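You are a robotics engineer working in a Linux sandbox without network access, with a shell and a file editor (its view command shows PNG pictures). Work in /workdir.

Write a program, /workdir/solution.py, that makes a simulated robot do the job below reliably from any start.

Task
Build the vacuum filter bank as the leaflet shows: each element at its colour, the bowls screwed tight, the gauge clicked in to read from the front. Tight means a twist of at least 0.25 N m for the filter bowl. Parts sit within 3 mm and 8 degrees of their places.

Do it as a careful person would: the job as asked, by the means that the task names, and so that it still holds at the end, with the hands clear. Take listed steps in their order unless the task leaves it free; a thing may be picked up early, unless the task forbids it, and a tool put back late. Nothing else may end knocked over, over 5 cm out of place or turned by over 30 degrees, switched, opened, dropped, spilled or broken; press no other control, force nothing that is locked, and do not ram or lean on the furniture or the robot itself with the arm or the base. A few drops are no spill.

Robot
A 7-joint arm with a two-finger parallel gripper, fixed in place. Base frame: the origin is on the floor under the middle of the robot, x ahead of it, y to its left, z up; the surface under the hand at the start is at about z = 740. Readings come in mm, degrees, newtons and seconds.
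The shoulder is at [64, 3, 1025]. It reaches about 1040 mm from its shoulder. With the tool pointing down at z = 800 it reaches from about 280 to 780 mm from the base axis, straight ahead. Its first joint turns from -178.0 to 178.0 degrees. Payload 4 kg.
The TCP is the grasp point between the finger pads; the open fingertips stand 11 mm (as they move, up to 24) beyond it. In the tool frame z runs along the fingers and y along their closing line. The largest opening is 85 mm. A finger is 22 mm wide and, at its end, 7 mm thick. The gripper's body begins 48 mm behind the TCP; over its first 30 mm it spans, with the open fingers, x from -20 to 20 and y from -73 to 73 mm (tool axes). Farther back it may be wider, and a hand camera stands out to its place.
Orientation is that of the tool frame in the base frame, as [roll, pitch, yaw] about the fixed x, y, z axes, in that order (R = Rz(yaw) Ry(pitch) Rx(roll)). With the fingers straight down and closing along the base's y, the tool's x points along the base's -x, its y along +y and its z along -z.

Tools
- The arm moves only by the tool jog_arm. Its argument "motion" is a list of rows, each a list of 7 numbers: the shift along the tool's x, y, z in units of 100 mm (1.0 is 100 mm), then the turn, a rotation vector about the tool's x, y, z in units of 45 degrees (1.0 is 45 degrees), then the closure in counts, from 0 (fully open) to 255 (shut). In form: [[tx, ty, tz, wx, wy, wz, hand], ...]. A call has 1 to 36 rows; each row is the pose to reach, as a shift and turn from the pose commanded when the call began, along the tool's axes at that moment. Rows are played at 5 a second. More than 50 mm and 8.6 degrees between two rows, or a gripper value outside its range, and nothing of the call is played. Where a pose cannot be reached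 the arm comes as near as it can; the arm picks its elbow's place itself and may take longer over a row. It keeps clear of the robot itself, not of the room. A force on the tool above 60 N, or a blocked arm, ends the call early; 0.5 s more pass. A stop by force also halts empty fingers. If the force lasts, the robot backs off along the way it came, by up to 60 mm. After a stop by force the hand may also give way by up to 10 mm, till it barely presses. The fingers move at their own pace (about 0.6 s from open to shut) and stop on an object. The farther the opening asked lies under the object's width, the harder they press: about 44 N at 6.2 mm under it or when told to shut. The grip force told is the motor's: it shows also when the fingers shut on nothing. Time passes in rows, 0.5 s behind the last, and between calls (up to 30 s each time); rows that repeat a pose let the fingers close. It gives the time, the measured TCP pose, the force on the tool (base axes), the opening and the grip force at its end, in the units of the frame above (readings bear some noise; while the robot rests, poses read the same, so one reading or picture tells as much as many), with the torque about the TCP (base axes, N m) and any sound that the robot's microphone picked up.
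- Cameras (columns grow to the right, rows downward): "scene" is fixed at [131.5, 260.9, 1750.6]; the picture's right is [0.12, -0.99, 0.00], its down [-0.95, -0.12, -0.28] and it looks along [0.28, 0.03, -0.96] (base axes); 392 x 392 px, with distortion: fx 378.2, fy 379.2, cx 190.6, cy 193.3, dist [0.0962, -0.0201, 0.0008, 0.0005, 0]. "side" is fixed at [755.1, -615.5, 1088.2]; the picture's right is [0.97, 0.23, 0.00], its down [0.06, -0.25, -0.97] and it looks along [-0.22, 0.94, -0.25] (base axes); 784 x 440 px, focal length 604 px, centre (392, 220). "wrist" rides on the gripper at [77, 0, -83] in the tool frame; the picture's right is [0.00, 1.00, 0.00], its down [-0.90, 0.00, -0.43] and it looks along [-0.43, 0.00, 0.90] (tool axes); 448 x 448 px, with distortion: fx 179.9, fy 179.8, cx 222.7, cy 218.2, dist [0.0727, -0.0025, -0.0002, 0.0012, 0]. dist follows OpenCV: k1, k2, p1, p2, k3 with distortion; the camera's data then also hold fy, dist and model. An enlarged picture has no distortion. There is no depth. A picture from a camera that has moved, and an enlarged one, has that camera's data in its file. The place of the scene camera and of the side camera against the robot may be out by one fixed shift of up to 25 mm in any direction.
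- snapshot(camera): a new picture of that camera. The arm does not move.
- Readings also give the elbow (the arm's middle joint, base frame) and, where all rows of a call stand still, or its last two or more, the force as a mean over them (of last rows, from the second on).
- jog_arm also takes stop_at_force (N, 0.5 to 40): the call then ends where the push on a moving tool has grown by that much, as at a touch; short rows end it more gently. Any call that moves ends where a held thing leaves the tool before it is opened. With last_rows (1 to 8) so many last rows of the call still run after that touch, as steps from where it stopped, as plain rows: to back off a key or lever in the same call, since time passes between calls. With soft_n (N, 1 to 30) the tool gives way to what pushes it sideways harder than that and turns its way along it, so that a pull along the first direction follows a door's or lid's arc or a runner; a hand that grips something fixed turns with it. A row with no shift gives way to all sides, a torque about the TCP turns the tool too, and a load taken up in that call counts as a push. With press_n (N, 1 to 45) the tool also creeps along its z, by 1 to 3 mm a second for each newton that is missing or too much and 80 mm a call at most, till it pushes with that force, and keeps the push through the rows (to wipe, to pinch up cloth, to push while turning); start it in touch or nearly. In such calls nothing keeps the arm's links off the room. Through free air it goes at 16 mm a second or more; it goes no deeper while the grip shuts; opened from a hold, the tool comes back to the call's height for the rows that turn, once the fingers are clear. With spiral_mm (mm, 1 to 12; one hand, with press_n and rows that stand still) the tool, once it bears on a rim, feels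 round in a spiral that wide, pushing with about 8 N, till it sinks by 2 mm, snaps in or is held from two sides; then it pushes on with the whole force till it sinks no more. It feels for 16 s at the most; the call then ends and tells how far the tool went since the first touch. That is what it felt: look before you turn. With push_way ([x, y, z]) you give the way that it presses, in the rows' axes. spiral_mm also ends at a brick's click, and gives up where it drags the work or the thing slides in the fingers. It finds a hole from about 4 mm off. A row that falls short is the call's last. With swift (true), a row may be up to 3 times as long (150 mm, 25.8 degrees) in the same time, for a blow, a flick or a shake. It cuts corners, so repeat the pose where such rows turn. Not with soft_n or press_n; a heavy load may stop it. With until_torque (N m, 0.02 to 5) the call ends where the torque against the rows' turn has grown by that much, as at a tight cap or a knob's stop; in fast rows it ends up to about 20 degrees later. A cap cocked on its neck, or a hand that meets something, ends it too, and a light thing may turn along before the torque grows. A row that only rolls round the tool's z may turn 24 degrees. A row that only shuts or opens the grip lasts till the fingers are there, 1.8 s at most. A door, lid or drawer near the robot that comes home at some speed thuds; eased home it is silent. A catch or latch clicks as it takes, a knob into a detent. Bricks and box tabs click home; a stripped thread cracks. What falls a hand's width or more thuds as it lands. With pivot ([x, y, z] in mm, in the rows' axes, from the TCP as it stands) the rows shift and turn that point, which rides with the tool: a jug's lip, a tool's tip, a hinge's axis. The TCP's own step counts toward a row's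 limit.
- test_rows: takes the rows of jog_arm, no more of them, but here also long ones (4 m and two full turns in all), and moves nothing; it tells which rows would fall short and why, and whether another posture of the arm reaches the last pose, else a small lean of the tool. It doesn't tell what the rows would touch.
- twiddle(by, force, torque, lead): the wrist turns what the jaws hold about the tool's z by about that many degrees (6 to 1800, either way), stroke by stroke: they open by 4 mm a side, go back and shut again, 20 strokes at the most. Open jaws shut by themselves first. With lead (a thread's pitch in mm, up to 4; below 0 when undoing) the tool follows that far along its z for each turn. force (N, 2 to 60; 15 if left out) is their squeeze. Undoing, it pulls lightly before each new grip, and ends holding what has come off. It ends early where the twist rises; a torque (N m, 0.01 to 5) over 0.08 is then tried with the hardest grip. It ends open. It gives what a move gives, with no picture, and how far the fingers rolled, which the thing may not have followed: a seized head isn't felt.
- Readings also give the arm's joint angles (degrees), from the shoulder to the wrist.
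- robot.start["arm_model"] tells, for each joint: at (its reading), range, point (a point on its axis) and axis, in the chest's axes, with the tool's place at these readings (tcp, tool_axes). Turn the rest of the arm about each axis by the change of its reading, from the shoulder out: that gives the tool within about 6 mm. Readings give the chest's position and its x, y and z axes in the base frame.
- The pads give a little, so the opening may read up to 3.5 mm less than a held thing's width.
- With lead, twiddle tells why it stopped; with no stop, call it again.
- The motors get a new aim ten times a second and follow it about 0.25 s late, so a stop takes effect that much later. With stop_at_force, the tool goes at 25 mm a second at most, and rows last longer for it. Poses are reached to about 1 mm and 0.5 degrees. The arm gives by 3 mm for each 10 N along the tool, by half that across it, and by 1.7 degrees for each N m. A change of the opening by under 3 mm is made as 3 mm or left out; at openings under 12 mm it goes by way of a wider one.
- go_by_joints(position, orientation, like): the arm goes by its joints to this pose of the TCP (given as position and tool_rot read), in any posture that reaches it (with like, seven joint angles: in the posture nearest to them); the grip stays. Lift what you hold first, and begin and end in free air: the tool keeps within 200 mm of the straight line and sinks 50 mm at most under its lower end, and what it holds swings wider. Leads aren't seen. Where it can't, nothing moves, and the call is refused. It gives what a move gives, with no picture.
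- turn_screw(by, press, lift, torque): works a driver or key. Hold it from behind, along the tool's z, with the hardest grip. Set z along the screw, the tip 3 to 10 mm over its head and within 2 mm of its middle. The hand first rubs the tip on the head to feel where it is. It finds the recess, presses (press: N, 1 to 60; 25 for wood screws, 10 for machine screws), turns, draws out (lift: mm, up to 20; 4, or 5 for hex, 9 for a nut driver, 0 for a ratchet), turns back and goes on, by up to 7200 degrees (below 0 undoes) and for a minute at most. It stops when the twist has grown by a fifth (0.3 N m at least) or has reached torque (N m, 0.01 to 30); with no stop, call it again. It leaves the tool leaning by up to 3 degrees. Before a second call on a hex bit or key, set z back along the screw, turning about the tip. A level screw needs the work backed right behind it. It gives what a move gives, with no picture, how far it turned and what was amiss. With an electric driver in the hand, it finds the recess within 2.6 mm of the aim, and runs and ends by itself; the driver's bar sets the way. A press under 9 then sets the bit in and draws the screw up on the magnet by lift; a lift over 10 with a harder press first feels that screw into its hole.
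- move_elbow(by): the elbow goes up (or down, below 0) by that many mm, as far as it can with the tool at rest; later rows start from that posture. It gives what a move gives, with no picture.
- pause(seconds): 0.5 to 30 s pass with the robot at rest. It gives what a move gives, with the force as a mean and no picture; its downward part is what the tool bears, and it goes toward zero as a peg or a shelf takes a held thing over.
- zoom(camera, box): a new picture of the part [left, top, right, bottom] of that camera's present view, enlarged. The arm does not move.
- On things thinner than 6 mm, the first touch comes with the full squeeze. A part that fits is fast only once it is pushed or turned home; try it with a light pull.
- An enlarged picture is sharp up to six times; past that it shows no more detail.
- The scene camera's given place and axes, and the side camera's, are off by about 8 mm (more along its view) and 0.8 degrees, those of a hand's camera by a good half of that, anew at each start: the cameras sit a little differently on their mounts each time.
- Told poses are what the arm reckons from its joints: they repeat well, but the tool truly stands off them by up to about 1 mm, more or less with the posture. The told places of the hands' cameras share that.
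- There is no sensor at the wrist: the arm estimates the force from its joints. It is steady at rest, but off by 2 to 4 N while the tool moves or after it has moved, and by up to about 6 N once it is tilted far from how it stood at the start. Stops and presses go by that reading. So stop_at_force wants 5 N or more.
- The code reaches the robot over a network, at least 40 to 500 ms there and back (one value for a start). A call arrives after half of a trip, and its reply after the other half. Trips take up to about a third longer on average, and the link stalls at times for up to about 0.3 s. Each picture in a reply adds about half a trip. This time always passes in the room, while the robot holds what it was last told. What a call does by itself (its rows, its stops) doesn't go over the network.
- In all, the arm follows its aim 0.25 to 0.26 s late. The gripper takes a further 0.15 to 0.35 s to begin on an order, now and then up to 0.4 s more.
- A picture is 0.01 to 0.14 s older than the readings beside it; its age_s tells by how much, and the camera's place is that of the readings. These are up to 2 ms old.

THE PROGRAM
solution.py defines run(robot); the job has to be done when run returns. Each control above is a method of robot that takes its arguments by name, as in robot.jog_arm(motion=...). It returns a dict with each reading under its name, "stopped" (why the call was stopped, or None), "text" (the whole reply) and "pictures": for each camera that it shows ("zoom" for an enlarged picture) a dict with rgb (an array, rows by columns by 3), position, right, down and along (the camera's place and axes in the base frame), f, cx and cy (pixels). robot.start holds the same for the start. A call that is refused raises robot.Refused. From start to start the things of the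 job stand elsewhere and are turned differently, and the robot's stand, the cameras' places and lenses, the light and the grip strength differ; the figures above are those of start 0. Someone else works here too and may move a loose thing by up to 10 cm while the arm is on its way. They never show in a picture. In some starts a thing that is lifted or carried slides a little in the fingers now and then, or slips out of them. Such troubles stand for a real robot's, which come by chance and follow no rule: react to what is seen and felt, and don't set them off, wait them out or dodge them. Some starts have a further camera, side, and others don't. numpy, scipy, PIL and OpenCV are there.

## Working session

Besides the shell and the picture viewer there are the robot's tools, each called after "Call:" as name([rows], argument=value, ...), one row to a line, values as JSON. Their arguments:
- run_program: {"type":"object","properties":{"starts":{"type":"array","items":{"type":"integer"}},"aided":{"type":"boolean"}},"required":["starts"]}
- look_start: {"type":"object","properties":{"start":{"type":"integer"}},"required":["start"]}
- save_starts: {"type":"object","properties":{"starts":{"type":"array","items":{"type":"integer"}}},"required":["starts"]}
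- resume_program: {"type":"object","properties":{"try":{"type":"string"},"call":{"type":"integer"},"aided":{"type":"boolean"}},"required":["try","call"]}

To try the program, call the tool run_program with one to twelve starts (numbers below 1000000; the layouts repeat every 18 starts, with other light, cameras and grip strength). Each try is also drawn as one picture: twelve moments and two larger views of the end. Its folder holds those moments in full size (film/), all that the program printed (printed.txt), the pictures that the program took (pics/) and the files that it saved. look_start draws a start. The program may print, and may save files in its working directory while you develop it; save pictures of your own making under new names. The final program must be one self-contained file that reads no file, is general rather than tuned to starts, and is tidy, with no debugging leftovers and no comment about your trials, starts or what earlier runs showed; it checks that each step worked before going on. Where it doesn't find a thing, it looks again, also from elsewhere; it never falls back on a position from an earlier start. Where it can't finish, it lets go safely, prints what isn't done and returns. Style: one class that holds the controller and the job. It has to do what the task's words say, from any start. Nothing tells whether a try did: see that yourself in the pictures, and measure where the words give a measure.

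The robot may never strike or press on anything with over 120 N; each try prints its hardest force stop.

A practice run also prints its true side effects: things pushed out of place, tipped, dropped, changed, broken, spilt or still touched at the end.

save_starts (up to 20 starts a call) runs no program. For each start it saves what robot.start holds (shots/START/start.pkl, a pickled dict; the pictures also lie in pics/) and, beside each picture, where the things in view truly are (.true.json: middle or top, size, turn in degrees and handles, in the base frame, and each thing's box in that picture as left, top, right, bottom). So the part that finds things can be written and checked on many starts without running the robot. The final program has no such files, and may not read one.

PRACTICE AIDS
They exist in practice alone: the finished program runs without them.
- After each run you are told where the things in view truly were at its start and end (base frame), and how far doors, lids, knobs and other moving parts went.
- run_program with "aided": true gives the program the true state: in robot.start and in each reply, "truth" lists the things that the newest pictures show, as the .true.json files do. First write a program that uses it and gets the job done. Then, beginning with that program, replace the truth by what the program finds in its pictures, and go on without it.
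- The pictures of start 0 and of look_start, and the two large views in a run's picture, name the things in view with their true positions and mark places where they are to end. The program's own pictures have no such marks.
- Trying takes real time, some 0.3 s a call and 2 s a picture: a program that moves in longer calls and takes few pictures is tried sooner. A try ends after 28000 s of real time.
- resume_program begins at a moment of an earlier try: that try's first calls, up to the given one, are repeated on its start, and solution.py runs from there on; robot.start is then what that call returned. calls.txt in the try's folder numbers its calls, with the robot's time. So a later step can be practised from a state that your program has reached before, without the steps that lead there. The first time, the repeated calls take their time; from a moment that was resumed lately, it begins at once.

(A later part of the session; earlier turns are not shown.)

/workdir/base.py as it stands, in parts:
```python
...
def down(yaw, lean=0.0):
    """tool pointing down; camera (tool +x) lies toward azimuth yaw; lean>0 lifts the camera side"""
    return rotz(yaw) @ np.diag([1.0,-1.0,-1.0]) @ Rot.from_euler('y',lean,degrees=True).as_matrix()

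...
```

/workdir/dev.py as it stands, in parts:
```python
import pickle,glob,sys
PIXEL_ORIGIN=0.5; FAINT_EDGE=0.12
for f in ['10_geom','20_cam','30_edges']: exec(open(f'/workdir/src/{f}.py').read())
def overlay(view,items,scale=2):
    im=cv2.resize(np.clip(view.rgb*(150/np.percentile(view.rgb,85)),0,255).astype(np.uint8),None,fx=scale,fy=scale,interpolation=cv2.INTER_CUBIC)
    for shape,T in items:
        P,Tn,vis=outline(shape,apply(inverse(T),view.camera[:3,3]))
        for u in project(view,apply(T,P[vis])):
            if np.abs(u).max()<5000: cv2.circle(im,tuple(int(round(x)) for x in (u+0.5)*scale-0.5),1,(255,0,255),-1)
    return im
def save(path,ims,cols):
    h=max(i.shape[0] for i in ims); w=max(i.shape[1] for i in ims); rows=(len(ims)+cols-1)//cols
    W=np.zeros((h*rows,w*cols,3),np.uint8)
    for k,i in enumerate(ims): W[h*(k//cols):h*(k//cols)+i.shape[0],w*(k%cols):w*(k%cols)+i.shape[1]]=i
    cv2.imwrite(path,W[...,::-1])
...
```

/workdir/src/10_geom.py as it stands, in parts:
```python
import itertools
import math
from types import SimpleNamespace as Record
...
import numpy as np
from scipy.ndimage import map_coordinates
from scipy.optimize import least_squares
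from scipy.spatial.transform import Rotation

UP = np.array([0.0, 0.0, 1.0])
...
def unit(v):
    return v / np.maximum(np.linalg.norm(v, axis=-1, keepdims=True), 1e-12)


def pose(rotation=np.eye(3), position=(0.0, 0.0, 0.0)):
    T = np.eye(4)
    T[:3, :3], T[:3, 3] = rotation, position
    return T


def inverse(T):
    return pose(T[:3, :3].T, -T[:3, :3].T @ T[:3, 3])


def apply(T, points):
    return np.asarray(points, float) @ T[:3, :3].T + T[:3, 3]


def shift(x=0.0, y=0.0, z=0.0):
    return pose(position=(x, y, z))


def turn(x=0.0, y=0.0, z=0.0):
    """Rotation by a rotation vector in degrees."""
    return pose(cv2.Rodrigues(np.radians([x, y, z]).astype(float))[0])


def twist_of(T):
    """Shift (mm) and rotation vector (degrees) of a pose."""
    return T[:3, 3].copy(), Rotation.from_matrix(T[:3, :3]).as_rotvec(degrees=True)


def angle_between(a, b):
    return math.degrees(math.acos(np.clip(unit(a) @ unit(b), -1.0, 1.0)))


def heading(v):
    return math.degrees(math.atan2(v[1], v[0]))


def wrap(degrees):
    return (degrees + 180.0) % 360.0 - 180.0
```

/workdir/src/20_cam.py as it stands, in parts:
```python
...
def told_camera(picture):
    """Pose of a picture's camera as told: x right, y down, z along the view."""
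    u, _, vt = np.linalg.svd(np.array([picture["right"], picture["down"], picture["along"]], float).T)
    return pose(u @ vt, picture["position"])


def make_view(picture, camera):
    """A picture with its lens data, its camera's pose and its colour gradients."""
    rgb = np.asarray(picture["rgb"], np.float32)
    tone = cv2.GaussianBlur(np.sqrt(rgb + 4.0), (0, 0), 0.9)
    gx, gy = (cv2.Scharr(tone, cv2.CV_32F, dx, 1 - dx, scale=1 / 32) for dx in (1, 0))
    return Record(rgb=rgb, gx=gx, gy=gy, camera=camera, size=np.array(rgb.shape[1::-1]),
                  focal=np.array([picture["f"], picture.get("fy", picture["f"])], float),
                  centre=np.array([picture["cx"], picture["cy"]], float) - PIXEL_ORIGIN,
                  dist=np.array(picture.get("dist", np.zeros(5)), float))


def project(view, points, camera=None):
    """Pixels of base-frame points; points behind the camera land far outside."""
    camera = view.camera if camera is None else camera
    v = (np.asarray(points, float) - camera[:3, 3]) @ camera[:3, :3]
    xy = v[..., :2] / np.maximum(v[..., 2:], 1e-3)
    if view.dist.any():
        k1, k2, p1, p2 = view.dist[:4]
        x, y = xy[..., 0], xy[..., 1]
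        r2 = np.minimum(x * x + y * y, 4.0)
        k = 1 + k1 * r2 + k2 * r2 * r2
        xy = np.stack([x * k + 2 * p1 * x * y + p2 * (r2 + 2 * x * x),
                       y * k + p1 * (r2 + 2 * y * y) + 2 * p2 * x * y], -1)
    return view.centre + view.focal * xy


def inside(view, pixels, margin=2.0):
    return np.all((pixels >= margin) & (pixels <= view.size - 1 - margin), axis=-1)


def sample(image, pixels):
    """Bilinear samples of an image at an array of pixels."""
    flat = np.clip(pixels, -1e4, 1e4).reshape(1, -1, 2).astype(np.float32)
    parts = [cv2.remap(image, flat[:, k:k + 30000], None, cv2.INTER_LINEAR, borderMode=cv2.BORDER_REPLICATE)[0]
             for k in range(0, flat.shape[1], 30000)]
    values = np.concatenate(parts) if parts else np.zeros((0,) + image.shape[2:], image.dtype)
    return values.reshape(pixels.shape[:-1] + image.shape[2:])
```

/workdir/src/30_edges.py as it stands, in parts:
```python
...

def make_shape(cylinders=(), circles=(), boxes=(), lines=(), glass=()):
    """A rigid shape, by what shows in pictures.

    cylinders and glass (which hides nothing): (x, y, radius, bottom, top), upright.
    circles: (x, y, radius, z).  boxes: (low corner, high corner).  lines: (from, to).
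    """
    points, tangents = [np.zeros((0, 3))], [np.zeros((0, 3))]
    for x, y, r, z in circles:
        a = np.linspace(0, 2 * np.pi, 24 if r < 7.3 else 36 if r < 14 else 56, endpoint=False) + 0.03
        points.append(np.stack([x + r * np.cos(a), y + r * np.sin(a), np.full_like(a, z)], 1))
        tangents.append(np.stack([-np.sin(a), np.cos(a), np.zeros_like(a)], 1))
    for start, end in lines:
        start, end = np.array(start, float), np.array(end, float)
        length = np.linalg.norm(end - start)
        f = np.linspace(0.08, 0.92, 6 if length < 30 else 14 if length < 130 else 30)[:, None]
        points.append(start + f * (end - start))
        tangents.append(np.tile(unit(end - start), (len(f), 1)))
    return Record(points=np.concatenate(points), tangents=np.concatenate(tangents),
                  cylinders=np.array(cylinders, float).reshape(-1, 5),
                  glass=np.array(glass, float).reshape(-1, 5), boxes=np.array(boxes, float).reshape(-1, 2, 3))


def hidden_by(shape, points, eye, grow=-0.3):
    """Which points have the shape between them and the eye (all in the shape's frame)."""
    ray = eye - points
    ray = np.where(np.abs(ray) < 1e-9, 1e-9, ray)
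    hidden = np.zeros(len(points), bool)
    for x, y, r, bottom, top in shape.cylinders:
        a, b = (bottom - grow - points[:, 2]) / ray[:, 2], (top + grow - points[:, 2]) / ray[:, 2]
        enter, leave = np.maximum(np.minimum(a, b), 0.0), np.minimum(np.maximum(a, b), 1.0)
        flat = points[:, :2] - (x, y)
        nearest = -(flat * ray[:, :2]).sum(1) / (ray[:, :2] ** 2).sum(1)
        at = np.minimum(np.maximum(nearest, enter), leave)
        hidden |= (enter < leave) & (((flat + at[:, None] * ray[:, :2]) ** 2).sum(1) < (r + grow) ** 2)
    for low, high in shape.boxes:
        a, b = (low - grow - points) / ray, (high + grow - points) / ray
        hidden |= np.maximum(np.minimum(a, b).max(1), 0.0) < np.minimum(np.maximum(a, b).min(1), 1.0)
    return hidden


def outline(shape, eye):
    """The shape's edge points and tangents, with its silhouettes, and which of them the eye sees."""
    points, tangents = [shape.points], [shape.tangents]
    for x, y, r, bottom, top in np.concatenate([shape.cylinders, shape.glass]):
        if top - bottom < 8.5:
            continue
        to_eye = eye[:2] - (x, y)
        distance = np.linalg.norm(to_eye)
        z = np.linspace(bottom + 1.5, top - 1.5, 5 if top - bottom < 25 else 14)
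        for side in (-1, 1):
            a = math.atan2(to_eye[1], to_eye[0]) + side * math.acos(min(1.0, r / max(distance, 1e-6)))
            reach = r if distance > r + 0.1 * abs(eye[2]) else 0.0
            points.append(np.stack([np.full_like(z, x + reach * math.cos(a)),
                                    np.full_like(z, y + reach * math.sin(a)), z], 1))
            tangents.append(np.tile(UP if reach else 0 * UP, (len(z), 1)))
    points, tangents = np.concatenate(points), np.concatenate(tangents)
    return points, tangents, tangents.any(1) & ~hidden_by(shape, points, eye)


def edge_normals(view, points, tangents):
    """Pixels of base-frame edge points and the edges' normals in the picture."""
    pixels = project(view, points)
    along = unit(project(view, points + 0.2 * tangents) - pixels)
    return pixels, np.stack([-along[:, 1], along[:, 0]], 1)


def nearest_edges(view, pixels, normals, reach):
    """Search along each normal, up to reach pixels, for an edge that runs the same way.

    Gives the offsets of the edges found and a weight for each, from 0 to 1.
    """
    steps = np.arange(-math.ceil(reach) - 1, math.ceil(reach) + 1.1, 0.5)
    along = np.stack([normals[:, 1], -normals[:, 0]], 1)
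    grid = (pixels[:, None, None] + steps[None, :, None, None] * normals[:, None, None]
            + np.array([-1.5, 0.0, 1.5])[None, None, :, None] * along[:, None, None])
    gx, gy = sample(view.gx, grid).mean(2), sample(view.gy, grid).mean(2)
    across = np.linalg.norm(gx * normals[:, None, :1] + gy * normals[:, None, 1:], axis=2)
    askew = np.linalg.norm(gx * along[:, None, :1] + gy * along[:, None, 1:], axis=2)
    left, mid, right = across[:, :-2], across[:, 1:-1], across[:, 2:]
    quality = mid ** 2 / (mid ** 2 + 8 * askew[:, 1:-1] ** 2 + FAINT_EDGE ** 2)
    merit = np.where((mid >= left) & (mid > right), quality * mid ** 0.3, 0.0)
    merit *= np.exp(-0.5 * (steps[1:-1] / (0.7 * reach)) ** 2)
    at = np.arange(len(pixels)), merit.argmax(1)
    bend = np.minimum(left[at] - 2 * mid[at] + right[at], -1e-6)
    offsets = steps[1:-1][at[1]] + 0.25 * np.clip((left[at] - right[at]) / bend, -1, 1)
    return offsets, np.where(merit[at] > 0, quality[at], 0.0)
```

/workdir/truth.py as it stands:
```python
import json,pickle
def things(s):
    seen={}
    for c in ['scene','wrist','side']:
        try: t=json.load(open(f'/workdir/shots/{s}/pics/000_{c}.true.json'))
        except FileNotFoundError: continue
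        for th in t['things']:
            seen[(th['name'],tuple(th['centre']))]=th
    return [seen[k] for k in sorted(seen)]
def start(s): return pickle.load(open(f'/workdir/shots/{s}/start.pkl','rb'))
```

View /workdir/v/a.png

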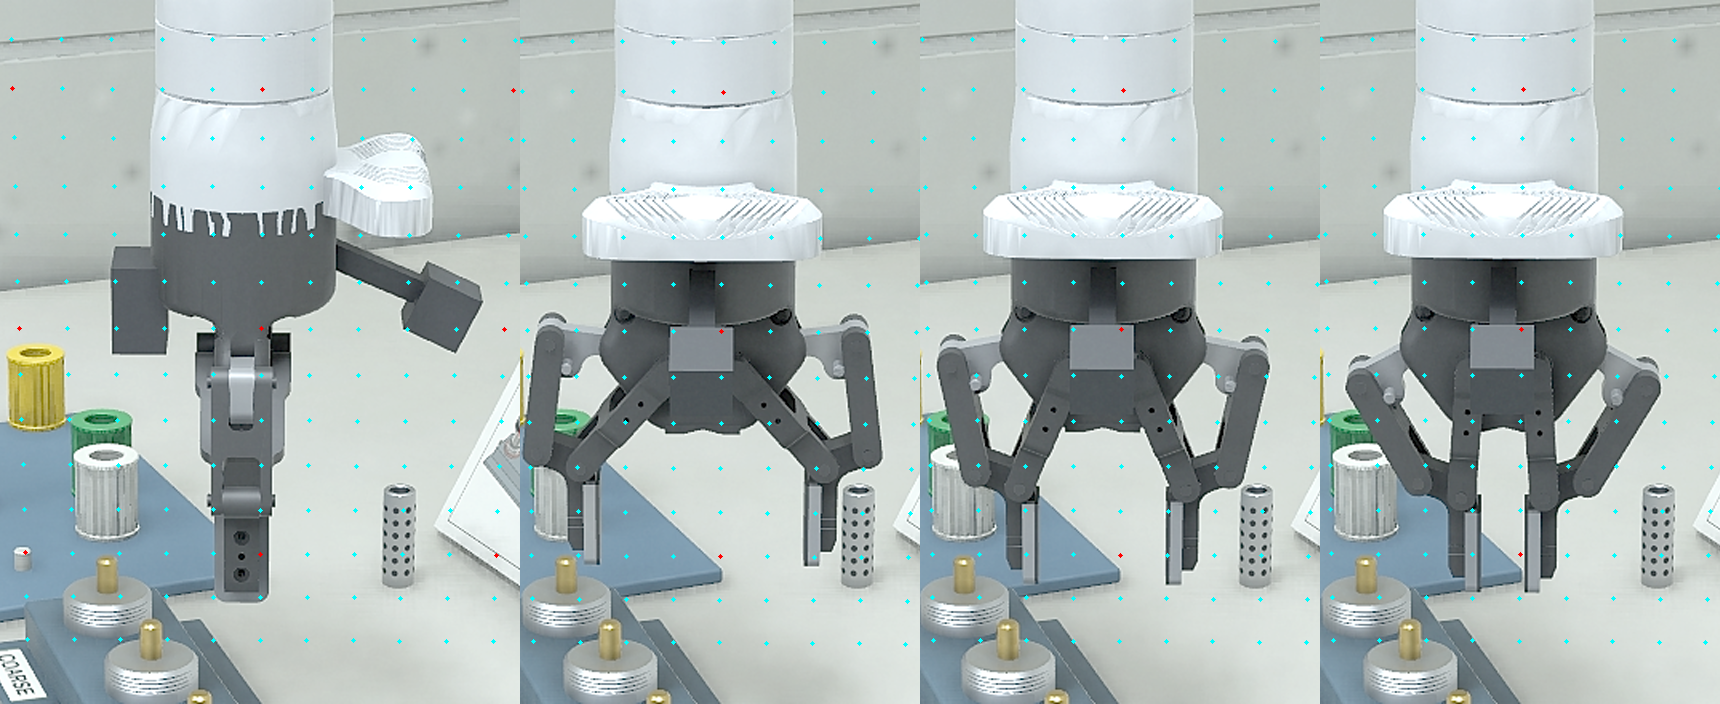

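```bash
cd /workdir
python3 - <<'E'
s=open('src/30_edges.py').read()
a=s.index('def make_shape'); b=s.index('def hidden_by')
s=s[:a]+'''def circle_points(x, y, radius, z, count):
    a = np.linspace(0, 2 * np.pi, count, endpoint=False) + 0.03
    return np.stack([x + radius * np.cos(a), y + radius * np.sin(a), np.full_like(a, z)], 1)


def rectangle(x0, x1, y0, y1, z):
    corners = [(x0, y0, z), (x1, y0, z), (x1, y1, z), (x0, y1, z)]
    return list(zip(corners, corners[1:] + corners[:1]))


def make_shape(cylinders=(), circles=(), boxes=(), lines=(), glass=(), dome=None, paint=()):
    """A rigid shape, by what shows in pictures.

    cylinders and glass (which hides nothing): (x, y, radius, bottom, top), upright.
    circles: (x, y, radius, z).  boxes: (low corner, high corner).  lines: (from, to).
    dome: a rounded shoulder round the z axis (radius, z and size of the rounding).
    paint: (colour name, points on the surface).
    """
    points, tangents = [np.zeros((0, 3))], [np.zeros((0, 3))]
    for x, y, r, z in circles:
        points.append(circle_points(x, y, r, z, 24 if r < 7.3 else 36 if r < 14 else 56))
        tangents.append(np.cross(UP, points[-1] - (x, y, z)) / r)
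    for start, end in lines:
        start, end = np.array(start, float), np.array(end, float)
        length = np.linalg.norm(end - start)
        f = np.linspace(0.08, 0.92, 6 if length < 32 else 14 if length < 130 else 30)[:, None]
        points.append(start + f * (end - start))
        tangents.append(np.tile(unit(end - start), (len(f), 1)))
    return Record(points=np.concatenate(points), tangents=np.concatenate(tangents), dome=dome, paint=paint,
                  cylinders=np.array(cylinders, float).reshape(-1, 5),
                  glass=np.array(glass, float).reshape(-1, 5), boxes=np.array(boxes, float).reshape(-1, 2, 3))


'''+s[b:]
s=s.replace('''    points, tangents = np.concatenate(points), np.concatenate(tangents)
    return points, tangents, tangents.any''','''    if shape.dome:
        r, z, size = shape.dome
        out = circle_points(0, 0, 1, 0, 56)
        to_eye = eye - (r + size / 2) * out - (z + size / 2) * UP
        slope = np.arctan(-(to_eye * out).sum(1) / np.where(to_eye[:, 2] == 0, 1e-9, to_eye[:, 2]))[:, None]
        points.append((r + size * np.cos(slope)) * out + (z + size * np.sin(slope)) * UP)
        tangents.append(np.cross(UP, out) * (slope > 0))
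    points, tangents = np.concatenate(points), np.concatenate(tangents)
    return points, tangents, tangents.any''')
s=s.replace("FAINT_EDGE ** 2","view.faint ** 2")
s=s.replace('''def edge_normals(''','''def unhidden(view, points, blockers):
    """Which base-frame points lie in the picture with none of the blockers (shape, pose) before them."""
    seen = inside(view, project(view, points))
    for shape, T in blockers:
        back = inverse(T)
        seen[seen] = ~hidden_by(shape, apply(back, points[seen]), apply(back, view.camera[:3, 3]), grow=0.3)
    return seen


def visible_edges(shape, T, view, blockers=()):
    """Base-frame points and tangents of a placed shape's edges that show in a view, and their share."""
    points, tangents, seen = outline(shape, apply(inverse(T), view.camera[:3, 3]))
    points, tangents = apply(T, points[seen]), tangents[seen] @ T[:3, :3].T
    seen = unhidden(view, points, blockers)
    return points[seen], tangents[seen], seen.mean() if len(seen) else 0.0


def pixels_per_mm(view, points):
    return view.focal[0] / np.linalg.norm(points - view.camera[:3, 3], axis=-1)


def edge_normals(''')
s+='''

def match_edges(shape, T, view, blockers, reach):
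    """Pair a placed shape's edge points with edges of the picture up to reach mm away."""
    points, tangents, share = visible_edges(shape, T, view, blockers)
    if len(points) < 4:
        return None
    pixels, normals = edge_normals(view, points, tangents)
    scale = pixels_per_mm(view, points)
    offsets, weights = nearest_edges(view, pixels, normals, float(np.clip(reach * scale.mean(), 2.0, 40.0)))
    return Record(view=view, points=points, normals=normals, found=pixels + offsets[:, None] * normals,
                  offsets=offsets, weights=weights, scale=scale, share=share)


def misfit(match, points, camera=None):
    """Distances (mm) of points from the picture's edges that they were paired with."""
    return ((project(match.view, points, camera) - match.found) * match.normals).sum(1) / match.scale


def robust_step(residuals, weights, spread, offset, width):
    """One robust Gauss-Newton step for residuals(step), with a prior of that spread on offset + step."""
    r = residuals(np.zeros(len(spread)))
    J = np.stack([(residuals(step) - r) / 0.01 for step in 0.01 * np.eye(len(spread))], 1)
    prior, step = 1.0 / np.square(spread), np.zeros(len(spread))
    for soft in (2.0 * width, width, width):
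        w = weights / (1 + ((r + J @ step) / soft) ** 2) / max(0.6, width) ** 2
        step = -np.linalg.solve(J.T @ (J * w[:, None]) + np.diag(prior), J.T @ (w * r) + prior * offset)
    return step


def fit(shape, T, views, spread, reaches, blockers=lambda view: (), pivot=(0.0, 0.0, 0.0)):
    """Move a pose till the shape's edges lie on those of the views.

    spread: how far it may be off, as x, y, z (mm) and turns about these axes (degrees) through pivot.
    """
    middle = apply(T, pivot)

    def mover(v):
        return shift(*(middle + v[:3])) @ turn(*v[3:]) @ shift(*-middle)

    state = np.zeros(6)
    for reach in reaches:
        matches = [match_edges(shape, mover(state) @ T, view, blockers(view), reach) for view in views]
        matches = [match for match in matches if match]
        if not matches:
            break
        undo = inverse(mover(state))

        def residuals(step):
            change = mover(state + step) @ undo
            return np.concatenate([misfit(match, apply(change, match.points)) for match in matches])

        width = max(0.3 * reach, 0.4 / matches[0].scale.mean())
        state = state + robust_step(residuals, np.concatenate([m.weights for m in matches]), spread, state, width)
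    return mover(state) @ T


def edge_support(shape, T, view, blockers=(), tolerance=0.6):
    """How well the picture bears out a placed shape's edges (0 to 1), and the share of them in view."""
    match = match_edges(shape, T, view, blockers, 1.5 * tolerance)
    if match is None:
        return 0.0, 0.0
    allowed = np.maximum(tolerance * match.scale, 1.1)
    return float(np.mean(match.weights * np.exp(-0.5 * (match.offsets / allowed) ** 2))), match.share


def direction_map(view, blur):
    """Per pixel, the direction of the edge there as a unit vector of the doubled angle; nil where flat."""
    xx, yy, xy = ((a * b).sum(2) for a, b in ((view.gx, view.gx), (view.gy, view.gy), (view.gx, view.gy)))
    field = np.dstack([xx - yy, 2 * xy]) / (xx + yy + (1.5 * view.faint) ** 2)[..., None]
    field = cv2.GaussianBlur(field, (0, 0), blur)
    return np.pad((field[..., 0] + 1j * field[..., 1]).astype(np.complex64), 1)


def search(shape, attitudes, places, view, field, count, apart, pivot=(0.0, 0.0, 0.0)):
    """Try the shape in each attitude (a pose) at each place; gives the best poses that are apart."""
    if not len(places):
        return []
    eye, axes = view.camera[:3, 3], view.camera[:3, :3]
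    cell = 0.22 * np.linalg.norm(places.mean(0) - eye)
    cells = np.unique(np.floor((places[:, :2] - places[:, :2].min(0)) / cell), axis=0, return_inverse=True)[1].ravel()
    scores = np.zeros((len(attitudes), len(places)), np.float32)
    for members in (np.flatnonzero(cells == k) for k in range(cells.max() + 1)):
        middle = places[members].mean(0)
        moves = ((places[members] - middle) @ axes).astype(np.float32)[:, None]
        for k, attitude in enumerate(attitudes):
            T = shift(*middle) @ attitude
            points, tangents, seen = outline(shape, apply(inverse(T), eye))
            chosen = np.flatnonzero(seen)[::1 + seen.sum() // 100]
            points = apply(T, points[chosen])
            normals = edge_normals(view, points, tangents[chosen] @ T[:3, :3].T)[1]
            v = ((points - eye) @ axes).astype(np.float32) + moves
            depth = np.maximum(v[..., 2], 1.0)
            column, row = (np.clip(v[..., i] / depth * float(view.focal[i]) + float(view.centre[i] + 1.5),
                                   0, int(view.size[i]) + 1).astype(np.int32) for i in (0, 1))
            wanted = ((normals[:, 0] - 1j * normals[:, 1]) ** 2).astype(np.complex64)
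            scores[k, members] = (field.take(row * field.shape[1] + column) @ wanted).real / max(len(chosen), 20)
    found, turns = [], np.array([a[:3, :3] for a in attitudes])
    for _ in range(count):
        k, at = np.unravel_index(scores.argmax(), scores.shape)
        if scores[k, at] <= 0:
            break
        found.append((float(scores[k, at]), shift(*places[at]) @ attitudes[k]))
        alike = np.einsum("nij,ij->n", turns, turns[k]) > 1 + 2 * math.cos(math.radians(35))
        scores[np.ix_(alike, np.linalg.norm(places - places[at], axis=1) < apart)] = 0
    return found
'''
s=s.replace("count, apart, pivot=(0.0, 0.0, 0.0)):","count, apart):")
open('src/30_edges.py','w').write(s)

s=open('src/20_cam.py').read()
a=s.index('def make_view'); b=s.index('def inside')
s=s[:a]+'''def make_view(picture, camera):
    """A picture, freed of distortion, with its lens data, its camera's pose and its colour gradients."""
    rgb = np.asarray(picture["rgb"], np.float32)
    focal = np.array([picture["f"], picture.get("fy", picture["f"])], float)
    centre = np.array([picture["cx"], picture["cy"]], float) - 0.5
    if "dist" in picture:
        lens = np.array([[focal[0], 0, centre[0]], [0, focal[1], centre[1]], [0, 0, 1]])
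        maps = cv2.initUndistortRectifyMap(lens, np.array(picture["dist"], float), None, lens,
                                           rgb.shape[1::-1], cv2.CV_32FC1)
        rgb = cv2.remap(rgb, *maps, cv2.INTER_LINEAR, borderMode=cv2.BORDER_REPLICATE)
    tone = cv2.GaussianBlur(np.sqrt(rgb + 4.0), (0, 0), 0.8)
    gx, gy = (cv2.Scharr(tone, cv2.CV_32F, dx, 1 - dx, scale=1 / 32) for dx in (1, 0))
    grain = float(np.percentile(np.sqrt((gx ** 2 + gy ** 2).sum(2)), 35))
    return Record(rgb=rgb, gx=gx, gy=gy, faint=max(0.06, 2.2 * grain), camera=camera,
                  size=np.array(rgb.shape[1::-1]), focal=focal, centre=centre)


def project(view, points, camera=None):
    """Pixels of base-frame points; points behind the camera land far outside."""
    camera = view.camera if camera is None else camera
    v = (np.asarray(points, float) - camera[:3, 3]) @ camera[:3, :3]
    return view.centre + view.focal * v[..., :2] / np.maximum(v[..., 2:], 1e-3)


def on_level(view, pixels, z):
    """Where the rays of pixels meet the level plane at height z."""
    flat = (np.asarray(pixels, float) - view.centre) / view.focal
    rays = np.concatenate([flat, np.ones_like(flat[..., :1])], -1) @ view.camera[:3, :3].T
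    return view.camera[:3, 3] + rays * (z - view.camera[2, 3]) / np.minimum(rays[..., 2:], -0.02)


'''+s[b:]
open('src/20_cam.py','w').write(s)
s=open('src/10_geom.py').read()
s=s.replace("from scipy.ndimage import map_coordinates\nfrom scipy.optimize import least_squares\n","")
open('src/10_geom.py','w').write(s)
s=open('dev.py').read()
s=s.replace("PIXEL_ORIGIN=0.5; FAINT_EDGE=0.12\nfor f in ['10_geom','20_cam','30_edges']: exec(open(f'/workdir/src/{f}.py').read())","from scipy.optimize import least_squares\nfor f in sorted(glob.glob('/workdir/src/[1-9]*.py')): exec(compile(open(f).read(),f,'exec'))")
open('dev.py','w').write(s)
E
cat > src/40_models.py <<'E'


# ---------------------------------------------------------------- the things of the job
# Manifold, boards and leaflet: x to the right and y to the back as seen from the front, z up from the table.
# Parts: z along the axis, from the end that goes down.

TABLE_Z = 740.0
BOARD_TOP = 8.0
STATIONS = (-102.0, -25.0, 52.0)
SOCKET_X = 114.9
BAR_TOP, BOSS_TOP, SPIGOT_TOP, SOCKET_TOP = 30.8, 45.0, 61.0, 43.6


def label_points(x):
    """Points of a station's label that its writing leaves free."""
    return np.array([(x + dx, y, 8.2) for dx in np.linspace(-25, 25, 7) for y in (-50.8, -37.4)])


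MANIFOLD = make_shape(
    cylinders=[c for x in STATIONS for c in ((x, 0, 20.4, BAR_TOP, 42.6), (x, 0, 18.55, 42.6, BOSS_TOP),
                                             (x, 0, 4.76, BOSS_TOP, 59.7))] + [(SOCKET_X, 0, 9.6, BAR_TOP, SOCKET_TOP)],
    circles=[c for x in STATIONS for c in ((x, 0, 20.4, 42.6), (x, 0, 18.55, BOSS_TOP), (x, 0, 4.76, 59.7))]
    + [(SOCKET_X, 0, 9.6, SOCKET_TOP), (SOCKET_X, 0, 5.37, SOCKET_TOP)],
    boxes=[((-134.3, -31.2, 8), (132.5, 31.2, BAR_TOP)), ((-141.5, -56, 0), (137.5, 55.5, 7.5))],
    lines=[line for x in STATIONS for line in rectangle(x - 28, x + 28, -52.5, -35.7, 8.2)]
    + rectangle(-141.5, 137.5, -56, 55.5, 7.5))

BOARD_EDGES = rectangle(-130, 130, -120, 120, 7.3)
BOARD_SLAB = ((-130, -120, 0), (130, 120, BOARD_TOP))
BOARDS = (
    make_shape(cylinders=[c for x in (-85, 0, 85) for c in ((x, -66, 23, 8, 18), (x, -66, 19, 18, 21), (x, 8, 4.6, 8, 18))],
               circles=[(x, -66, 18, 21) for x in (-85, 0, 85)], boxes=[BOARD_SLAB],
               lines=BOARD_EDGES + rectangle(-50, 50, -116, -98, 8.1)),
    make_shape(boxes=[BOARD_SLAB, ((-13, -63, 8), (13, -37, 22))],
               lines=BOARD_EDGES + rectangle(-50, 50, -116, -98, 8.1)))

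LEAFLET_LEAN = turn(x=62.0)
LEAFLET = make_shape(
    boxes=[((-210, 0, -120), (210, 300, -0.5))],
    lines=rectangle(-210, 210, 0, 300, 0) + [((-202, y, 0), (202, y, 0)) for y in (136, 264)]
    + [((x, 8, 0), (x, 264, 0)) for x in (-101, 0, 101)])
E
cat > t1.py <<'E'
exec(open('dev.py').read())
import truth,time
def truepose(t): return shift(t['centre'][0],t['centre'][1],740)@turn(z=t['yaw']+(180 if abs(wrap(t['yaw']+70))>90 else 0))
ims=[]
for s in (1,8,10,17):
    d=truth.start(s); T=truth.things(s); p=d['pictures']['scene']; v=make_view(p,told_camera(p))
    M=truepose([t for t in T if t['name']=='filter manifold'][0])
    M2=fit(MANIFOLD,M,[v],[30,30,1,.01,.01,1],[30,20,12,8,5,4])
    v.camera=shift(*(M[:3,3]-M2[:3,3]))@v.camera
    L=truepose([t for t in T if t['name']=='leaflet'][0])@shift(y=-96.5)@LEAFLET_LEAN
    items=[(MANIFOLD,M),(LEAFLET,L)]
    for t in T:
        if t['name']=='parts board': items.append((BOARDS[int(t['size'][2]==22)],truepose(t)))
    ims.append(overlay(v,items,2))
save('v/a.png',ims[1:3],2)
E
python3 t1.py
```

```text
(no output)
```

View /workdir/v/a.png

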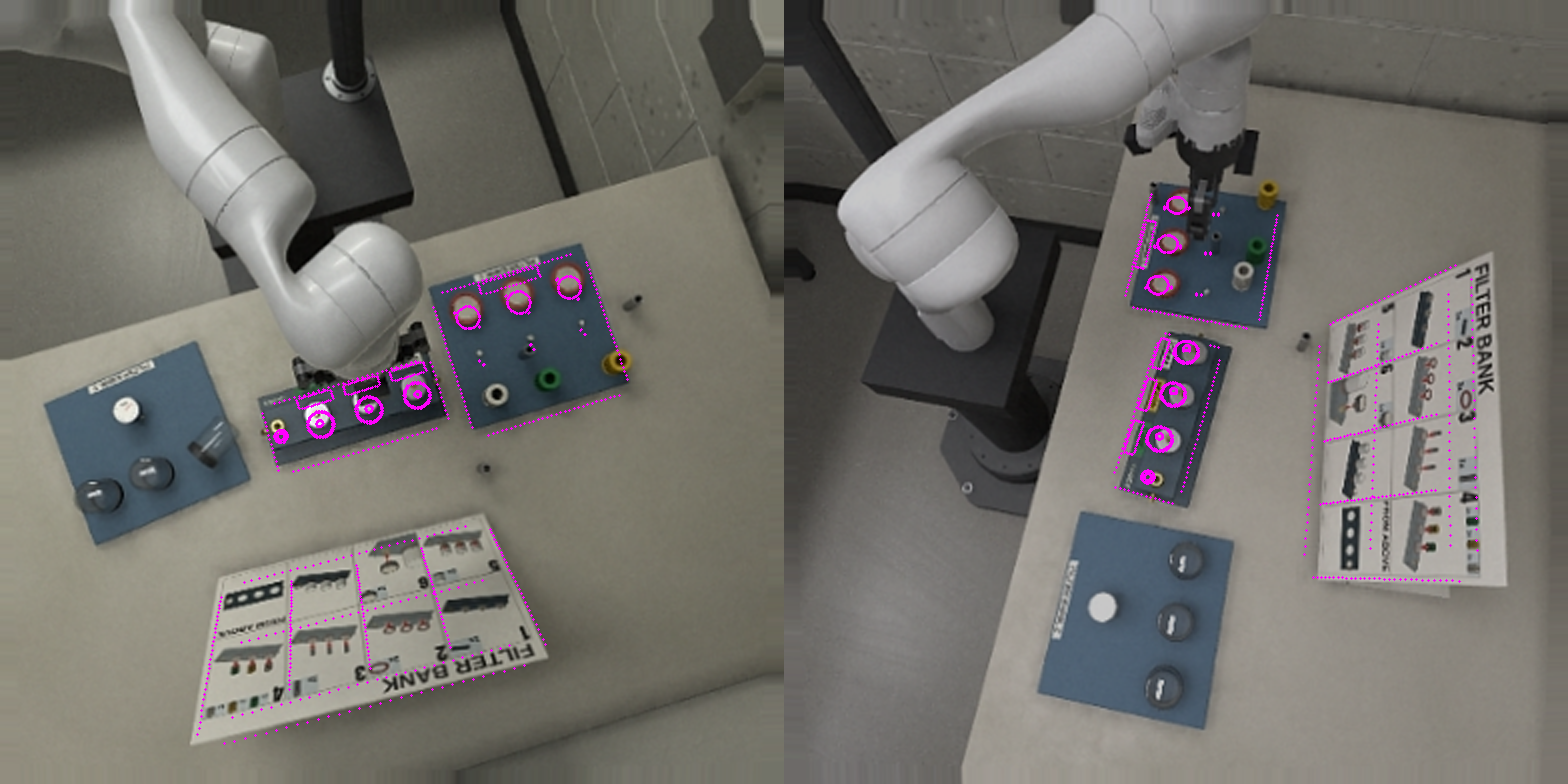

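```bash
cd /workdir; cat > src/60_arm.py <<'E'


# ---------------------------------------------------------------- the hand and the arm

POINT_DOWN = pose(np.diag([1.0, -1.0, -1.0]))
FULL_OPENING = 85.2


def counts_for(opening):
    return float(np.clip(round((FULL_OPENING - opening) / 0.3335), 0, 255))


def tip_reach(opening):
    """How far the fingertips stand beyond the TCP; they swing forward as they shut."""
    return 11.0 + math.sqrt(57.5 ** 2 - (37.0 - (85.4 - opening) / 2) ** 2) - 44.0


def hand_boxes(opening):
    """The hand in the tool frame: (low corner, high corner, margin wanted round it)."""
    h, tip = opening / 2, tip_reach(opening)
    finger = [(11, h, h + 7, tip - 38, tip, 0.0), (8, h + 7, h + 13.5, tip - 38, tip - 5, 0.5),
              (14, h - 1, h + 31, tip - 58, tip - 38, 1.5), (19.5, max(h - 16, 0), max(h + 30, 52), -72, tip - 54, 3.0)]
    boxes = [((-x, min(s * y0, s * y1), z0), (x, max(s * y0, s * y1), z1), margin)
             for x, y0, y1, z0, z1, margin in finger for s in (-1, 1)]
    return boxes + [((-20, -70, -108), (20, 70, -62), 4.0), ((-54, -38, -140), (38, 38, -92), 5.0),
                    ((64, -15, -114), (100, 15, -80), 6.0), ((38, -49, -172), (78, 49, -138), 6.0)]


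def hand_shape(opening):
    """What of the hand can stand in the hand camera's way."""
    return make_shape(boxes=[box[:2] for box in hand_boxes(opening)[:-2]])


def box_points(low, high, spacing):
    grid = np.stack(np.meshgrid(*(np.linspace(a, b, 1 + math.ceil((b - a) / spacing)) for a, b in zip(low, high))), -1)
    grid = grid.reshape(-1, 3)
    return grid[(np.isclose(grid, low) | np.isclose(grid, high)).any(1)]


@functools.lru_cache(maxsize=None)
def hand_balls(opening):
    """The hand and the wrist as balls in the tool frame: rows of x, y, z, radius."""
    balls = [(0, 0, z, 52.0) for z in range(-170, -331, -40)]
    for low, high, margin in hand_boxes(opening):
        balls += [(*point, margin) for point in box_points(low, high, 4.5 + 3.0 * margin)]
    return np.array(balls, float)


def shape_distance(shape, points):
    """Distance of points (in the shape's frame) from the shape; below nil inside it."""
    distance = np.full(len(points), np.inf)
    for x, y, r, bottom, top in np.concatenate([shape.cylinders, shape.glass]):
        out = np.hypot(points[:, 0] - x, points[:, 1] - y) - r
        over = np.abs(points[:, 2] - (bottom + top) / 2) - (top - bottom) / 2
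        distance = np.minimum(distance, np.hypot(np.maximum(out, 0), np.maximum(over, 0))
                              + np.minimum(np.maximum(out, over), 0))
    for low, high in shape.boxes:
        out = np.abs(points - (low + high) / 2) - (high - low) / 2
        distance = np.minimum(distance, np.linalg.norm(np.maximum(out, 0), axis=1) + np.minimum(out.max(1), 0))
    return distance


def clearance(balls, poses, things, enough=20.0):
    """The least gap, up to enough, between balls carried through poses and the things (shape, pose)."""
    points = np.concatenate([apply(T, balls[:, :3]) for T in poses])
    radii = np.tile(balls[:, 3], len(poses))
    least = enough
    for shape, T in things:
        local = apply(inverse(T), points)
        near = np.all(np.abs(local - shape.bounds.mean(0)) - radii[:, None] < np.ptp(shape.bounds, axis=0) / 2 + least, 1)
        if near.any():
            least = min(least, float((shape_distance(shape, local[near]) - radii[near]).min()))
    return least


def arm_measures(start):
    """Shoulder place, link lengths and joint ranges from the robot's own arm model."""
    model, chest = start["arm_model"], np.array(start["chest position"], float)
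    points = np.array(model["point"] + [model["tcp"]], float)
    upper, fore, hand = (np.linalg.norm(points[b] - points[a]) for a, b in ((1, 3), (3, 5), (5, 7)))
    return Record(shoulder=chest + (*points[0, :2], points[1, 2]), upper=upper, fore=fore, hand=hand,
                  ranges=np.array(model["range"], float))


def postures(arm, tools):
    """For tool poses: the easiest elbow-up joint angles, and their strain (infinite where out of reach)."""
    tools = np.asarray(tools).reshape(-1, 4, 4)
    wrist = tools[:, :3, 3] - arm.hand * tools[:, :3, 2] - arm.shoulder
    span = np.linalg.norm(wrist, axis=1)
    bend = np.arccos(np.clip((span ** 2 - arm.upper ** 2 - arm.fore ** 2) / (2 * arm.upper * arm.fore), -1, 1))
    lift = np.arccos(wrist[:, 2] / span) - np.arctan2(arm.fore * np.sin(bend), arm.upper + arm.fore * np.cos(bend))
    swing = np.arctan2(wrist[:, 1], wrist[:, 0])
    upright = Rotation.from_euler("ZY", np.stack([swing, lift], 1))
    elbow = Rotation.from_rotvec(bend[:, None] * (0, 1, 0))
    best, least = np.zeros((len(tools), 7)), np.full(len(tools), np.inf)
    for swivel in (0, -15, 15, -30, 30):
        upper = Rotation.from_rotvec(unit(wrist) * math.radians(swivel)) * upright
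        u = upper.as_matrix()
        w = (upper * elbow).inv().as_matrix() @ tools[:, :3, :3] * (-1, -1, 1)
        back = np.where(u[:, 0, 2] * np.cos(swing) + u[:, 1, 2] * np.sin(swing) < 0, -1.0, 1.0)
        q = np.degrees(np.stack([
            np.arctan2(back * u[:, 1, 2], back * u[:, 0, 2]), back * np.arccos(np.clip(u[:, 2, 2], -1, 1)),
            -np.arctan2(back * u[:, 2, 1], -back * u[:, 2, 0]), bend, -np.arctan2(w[:, 1, 2], w[:, 0, 2]),
            np.arccos(np.clip(w[:, 2, 2], -1, 1)), -np.arctan2(w[:, 2, 1], -w[:, 2, 0])], 1))
        room = np.minimum(q - arm.ranges[:, 0], arm.ranges[:, 1] - q) - (20, 10, 20, 6, 40, 6, 20)
        room = np.column_stack([room, q[:, 5] - 12, q[:, 3] - 17])
        strain = ((np.maximum(1 - room / 25, 0) ** 2).sum(1) * 1.5 + (q[:, 6] / 130) ** 2 + (q[:, 4] / 120) ** 2
                  + (swivel / 25) ** 2)
        strain = np.where(room.min(1) < 0, np.inf, strain)
        better = strain < least
        best[better], least[better] = q[better], strain[better]
    return best, least


def stance(arm, T):
    """A tool pose as bearing and distance from the shoulder, height, lean (two angles) and spin."""
    offset = T[:3, 3] - arm.shoulder
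    local = turn(z=-heading(offset)) @ pose(T[:3, :3]) @ POINT_DOWN
    lean = unit(np.cross(UP, local[:3, 2])) * angle_between(UP, local[:3, 2])
    spin = heading((turn(*-lean) @ local)[:3, 0])
    return np.array([heading(offset), np.hypot(*offset[:2]), T[2, 3], lean[0], lean[1], spin])


def stance_pose(arm, bearing, distance, height, lean_x=0.0, lean_y=0.0, spin=0.0):
    return (shift(*arm.shoulder[:2]) @ turn(z=bearing) @ shift(distance, 0, height)
            @ turn(lean_x, lean_y) @ turn(z=spin) @ POINT_DOWN)


def within_reach(arm, T):
    """The pose drawn in toward the robot as far as the arm's length demands."""
    wrist = T[:3, 3] - arm.hand * T[:3, 2] - arm.shoulder
    allowed = math.sqrt(max((arm.upper + arm.fore - 6.0) ** 2 - wrist[2] ** 2, 0.0))
    return shift(*-unit(wrist[:2]) * max(np.hypot(*wrist[:2]) - allowed, 0.0)) @ T


def between(A, B, f):
    """The pose a fraction f of the way from A to B."""
    move, rotation = twist_of(inverse(A) @ B)
    return A @ shift(*(f * move)) @ turn(*(f * rotation))


def pace(way, step):
    """Poses along a way, one for each row, at most step mm apart, starting and ending gently."""
    legs = [twist_of(inverse(A) @ B) for A, B in zip(way, way[1:])]
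    marks = np.cumsum([0.0] + [max(np.linalg.norm(move) / step, np.linalg.norm(rotation) / 7.5, 1e-6)
                               for move, rotation in legs])
    speeds = np.ones(max(1, math.ceil(marks[-1])))
    if marks[-1] > 2:
        speeds = np.concatenate([[0.35, 0.7], speeds[2:], [0.7, 0.35]])
    rows = np.interp(np.cumsum(speeds) / speeds.sum() * marks[-1], marks, np.arange(len(way)))
    return [between(way[k], way[k + 1], at - k) for at in rows for k in [min(int(at), len(way) - 2)]]
E
python3 - <<'E'
s=open('/workdir/src/10_geom.py').read()
s=s.replace("import itertools\n","import functools\nimport itertools\n")
open('/workdir/src/10_geom.py','w').write(s)
s=open('/workdir/src/30_edges.py').read()
a=s.index("    return Record(points=np.concatenate(points), tangents"); b=s.index("def hidden_by")
s=s[:a]+'''    cylinders, glass = (np.array(c, float).reshape(-1, 5) for c in (cylinders, glass))
    boxes = np.array(boxes, float).reshape(-1, 2, 3)
    corners = np.concatenate([boxes.reshape(-1, 3)] + [[(x - r, y - r, bottom), (x + r, y + r, top)]
                                                       for x, y, r, bottom, top in (*cylinders, *glass)])
    return Record(points=np.concatenate(points), tangents=np.concatenate(tangents), cylinders=cylinders, glass=glass,
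                  boxes=boxes, dome=dome, paint=paint, bounds=np.array([corners.min(0), corners.max(0)]))


'''+s[b:]
open('/workdir/src/30_edges.py','w').write(s)
E
cat > src/50_find.py <<'E'


# ---------------------------------------------------------------- finding things in pictures

def colour_at(view, points):
    return sample(view.rgb, project(view, points))


def label_colours(view, T):
    """The mean colour of each station's label, for a manifold at T."""
    return np.array([np.median(colour_at(view, apply(T, label_points(x))), axis=0) for x in STATIONS])


def level_places(view, step, mask=None, z=TABLE_Z):
    """Places on the table, step pixels apart, that the view shows (where a mask is set)."""
    pixels = np.stack(np.meshgrid(np.arange(0, view.size[0], step), np.arange(0, view.size[1], step)), -1)
    pixels = pixels.reshape(-1, 2)
    if mask is not None:
        pixels = pixels[sample(mask.astype(np.float32), pixels) > 0.5]
    places = on_level(view, pixels, z)
    places[:, 2] = TABLE_Z
    return places[np.hypot(places[:, 0], places[:, 1]) < 1100]


def blue_mask(view):
    """Where the picture is bluer than most of it, with small holes closed."""
    smooth = cv2.GaussianBlur(view.rgb, (0, 0), 1.0) + 6.0
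    blueness = np.log(smooth[..., 2] / smooth[..., 0])
    mask = (blueness > np.percentile(blueness, 25) + 0.3).astype(np.uint8)
    size = int(55 * pixels_per_mm(view, on_level(view, view.centre, TABLE_Z))) | 1
    return cv2.morphologyEx(mask, cv2.MORPH_CLOSE, np.ones((min(size, 99),) * 2, np.uint8))


def find_level(shape, view, places, yaws, blockers=(), lean=np.eye(4), loose=0.01):
    """Poses of a large thing that stands level on the table, the best borne out first: (support, pose)."""
    scale = float(pixels_per_mm(view, places.mean(0))) if len(places) else 1.0
    attitudes = [turn(z=yaw) @ lean for yaw in yaws]
    results = []
    for _, T in search(shape, attitudes, places, view, direction_map(view, max(1.2, 3 * scale)), 6, 25.0):
        T = fit(shape, T, [view], (15, 15, loose, 0.01, 0.01, 5), (8, 6, 4, 3, 2), lambda _: blockers)
        support, share = edge_support(shape, T, view, blockers, tolerance=1.5)
        results.append((support * min(1.0, share / 0.6), T))
    return sorted(results, key=lambda result: -result[0])


def find_manifold(view, blockers=(), loose=0.01):
    """The manifold's pose in a wide view, or None."""
    step = max(2, int(5 * pixels_per_mm(view, on_level(view, view.centre, TABLE_Z))))
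    places = level_places(view, step, blue_mask(view), TABLE_Z + 20)
    for support, T in find_level(MANIFOLD, view, places, range(0, 360, 5), blockers, loose=loose):
        red, green, blue = label_colours(view, T).T + 1.0
        if support > 0.33 and np.ptp(np.log(red / green)) > 0.4 and np.ptp(np.log(green / blue)) > 0.3:
            return T
    return None
E
cat > t1.py <<'E'
exec(open('dev.py').read())
import truth,time
def truepose(t): return shift(t['centre'][0],t['centre'][1],740)@turn(z=t['yaw']+(180 if abs(wrap(t['yaw']+70))>90 else 0))
for s in range(36):
    d=truth.start(s); T=truth.things(s); M=truepose([t for t in T if t['name']=='filter manifold'][0]); out=[]
    for c in ('scene','wrist'):
        p=d['pictures'][c]; v=make_view(p,told_camera(p)); t=time.time()
        F=find_manifold(v,loose=20)
        out.append('%s none'%c if F is None else '%s %.2f %s %.0f %.1fs'%(c,edge_support(MANIFOLD,F,v,(),1.5)[0],np.round(F[:3,3]-M[:3,3]),twist_of(inverse(M)@F)[1][2],time.time()-t))
    print(s,*out)
arm=arm_measures(d); print(arm.shoulder,arm.upper,arm.fore,arm.hand)
print(postures(arm,[shift(450,0,950)@POINT_DOWN,shift(450,-90,900)@turn(z=-90)@POINT_DOWN,shift(780,0,800)@POINT_DOWN]), len(hand_balls(40)))
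E
python3 t1.py
```

```text
0 scene 0.75 [-14. -11.  18.] 1 2.2s wrist 0.65 [ 5.  4. -5.] -0 3.3s
1 scene none wrist 0.72 [-5. -5.  6.] 0 5.1s
2 scene 0.82 [12. -9.  3.] -1 2.1s wrist none
3 scene none wrist 0.64 [ 3.  3. -6.] -0 4.5s
4 scene none wrist 0.45 [ -0.   1. -10.] 0 3.5s
5 scene 0.80 [ 5. -4.  3.] -0 1.8s wrist 0.67 [ 2. -1.  3.] -0 4.3s
6 scene 0.67 [ -3. -10.  10.] 0 2.5s wrist 0.68 [ 0. -4. -2.] 0 5.8s
7 scene 0.83 [ 9.  3. -1.] 0 2.5s wrist 0.45 [-7. -3.  9.] 1 4.3s
8 scene none wrist 0.77 [  0. -11.  -0.] -0 5.9s
9 scene 0.80 [18. 12. -4.] 180 1.6s wrist none
10 scene 0.83 [ 18. -13.  16.] -0 1.8s wrist 0.73 [-3.  1.  3.] -0 4.6s
11 scene none wrist 0.67 [-6.  1.  5.] -1 5.3s
12 scene 0.81 [-24.   7.   8.] 0 2.3s wrist none
13 scene none wrist 0.65 [ 2. -2.  3.] -0 5.4s
14 scene none wrist 0.58 [ 4. -1. -2.] 1 4.9s
15 scene none wrist 0.72 [ 2. -6.  1.] 0 6.6s
16 scene 0.76 [ 8. -3. 18.] -0 2.3s wrist 0.62 [1. 4. 2.] -1 3.7s
17 scene none wrist 0.80 [ 4. -3.  5.] 0 6.4s
18 scene none wrist 0.74 [0. 3. 0.] 1 6.5s
19 scene 0.83 [ 7. -6. 36.] -0 2.4s wrist 0.59 [ 5. -0. -3.] -0 3.6s
20 scene 0.79 [16. -7. 25.] -1 1.3s wrist 0.77 [ 0. 11.  8.] -0 4.7s
21 scene 0.84 [-24.   2.  13.] 0 2.3s wrist 0.48 [ 4. -1. -0.] -0 3.0s
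22 scene 0.84 [15. 16.  1.] -0 2.0s wrist none
23 scene 0.76 [-0. 24. 10.] -1 2.1s wrist 0.59 [-6.  1.  4.] -0 4.1s
24 scene 0.64 [18. 12.  5.] -0 1.4s wrist 0.72 [-3.  1.  5.] -0 4.7s
25 scene none wrist 0.75 [-2. -1.  8.] 0 6.3s
26 scene 0.82 [ -3. -20.  16.] 1 1.8s wrist 0.59 [  3.   0. -14.] -1 2.9s
27 scene 0.79 [  7. -10.   0.] -179 2.1s wrist 0.39 [ 6. 84.  3.] -179 3.8s
28 scene 0.77 [11. 13.  9.] -1 2.3s wrist 0.68 [3. 2. 1.] -0 4.3s
29 scene none wrist 0.81 [ 4. -1. -9.] -1 6.5s
30 scene 0.85 [-1. -5.  2.] -1 2.1s wrist 0.60 [-1. -1. -2.] -1 3.1s
31 scene 0.82 [-18.   0.   0.] -0 2.4s wrist 0.49 [ 1.  1. -7.] -0 3.7s
32 scene 0.84 [ 3. 16. 15.] -0 2.0s wrist none
33 scene 0.82 [ 17. -14. -15.] -1 2.1s wrist 0.60 [-5.  7.  4.] -0 4.0s
34 scene 0.81 [ 7.  1. 11.] -0 1.9s wrist 0.70 [ 5. -3. -1.] -0 4.9s
35 scene none wrist 0.74 [ 3. -1. -2.] 0 3.6s
[6.0000e+01 2.0000e-01 1.0248e+03] 420.8167534687753 314.42685953970283 309.50006462034867
(array([[-2.93824485e-02,  1.71207433e+01,  2.63769918e-18,
         1.05061646e+02, -3.66985886e-18,  5.78176111e+01,
         2.93824485e-02],
       [-1.30225105e+01,  2.25066263e+01, -0.00000000e+00,
         1.07960164e+02, -0.00000000e+00,  4.95332096e+01,
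        -7.69774895e+01],
       [-1.59154939e-02,  7.50119508e+01, -0.00000000e+00,
         1.93895144e+01,  1.55759890e-18,  8.55985348e+01,
         1.59154939e-02]]), array([5.10845135e-08, 3.50623307e-01, 1.67155052e+00])) 1077
```

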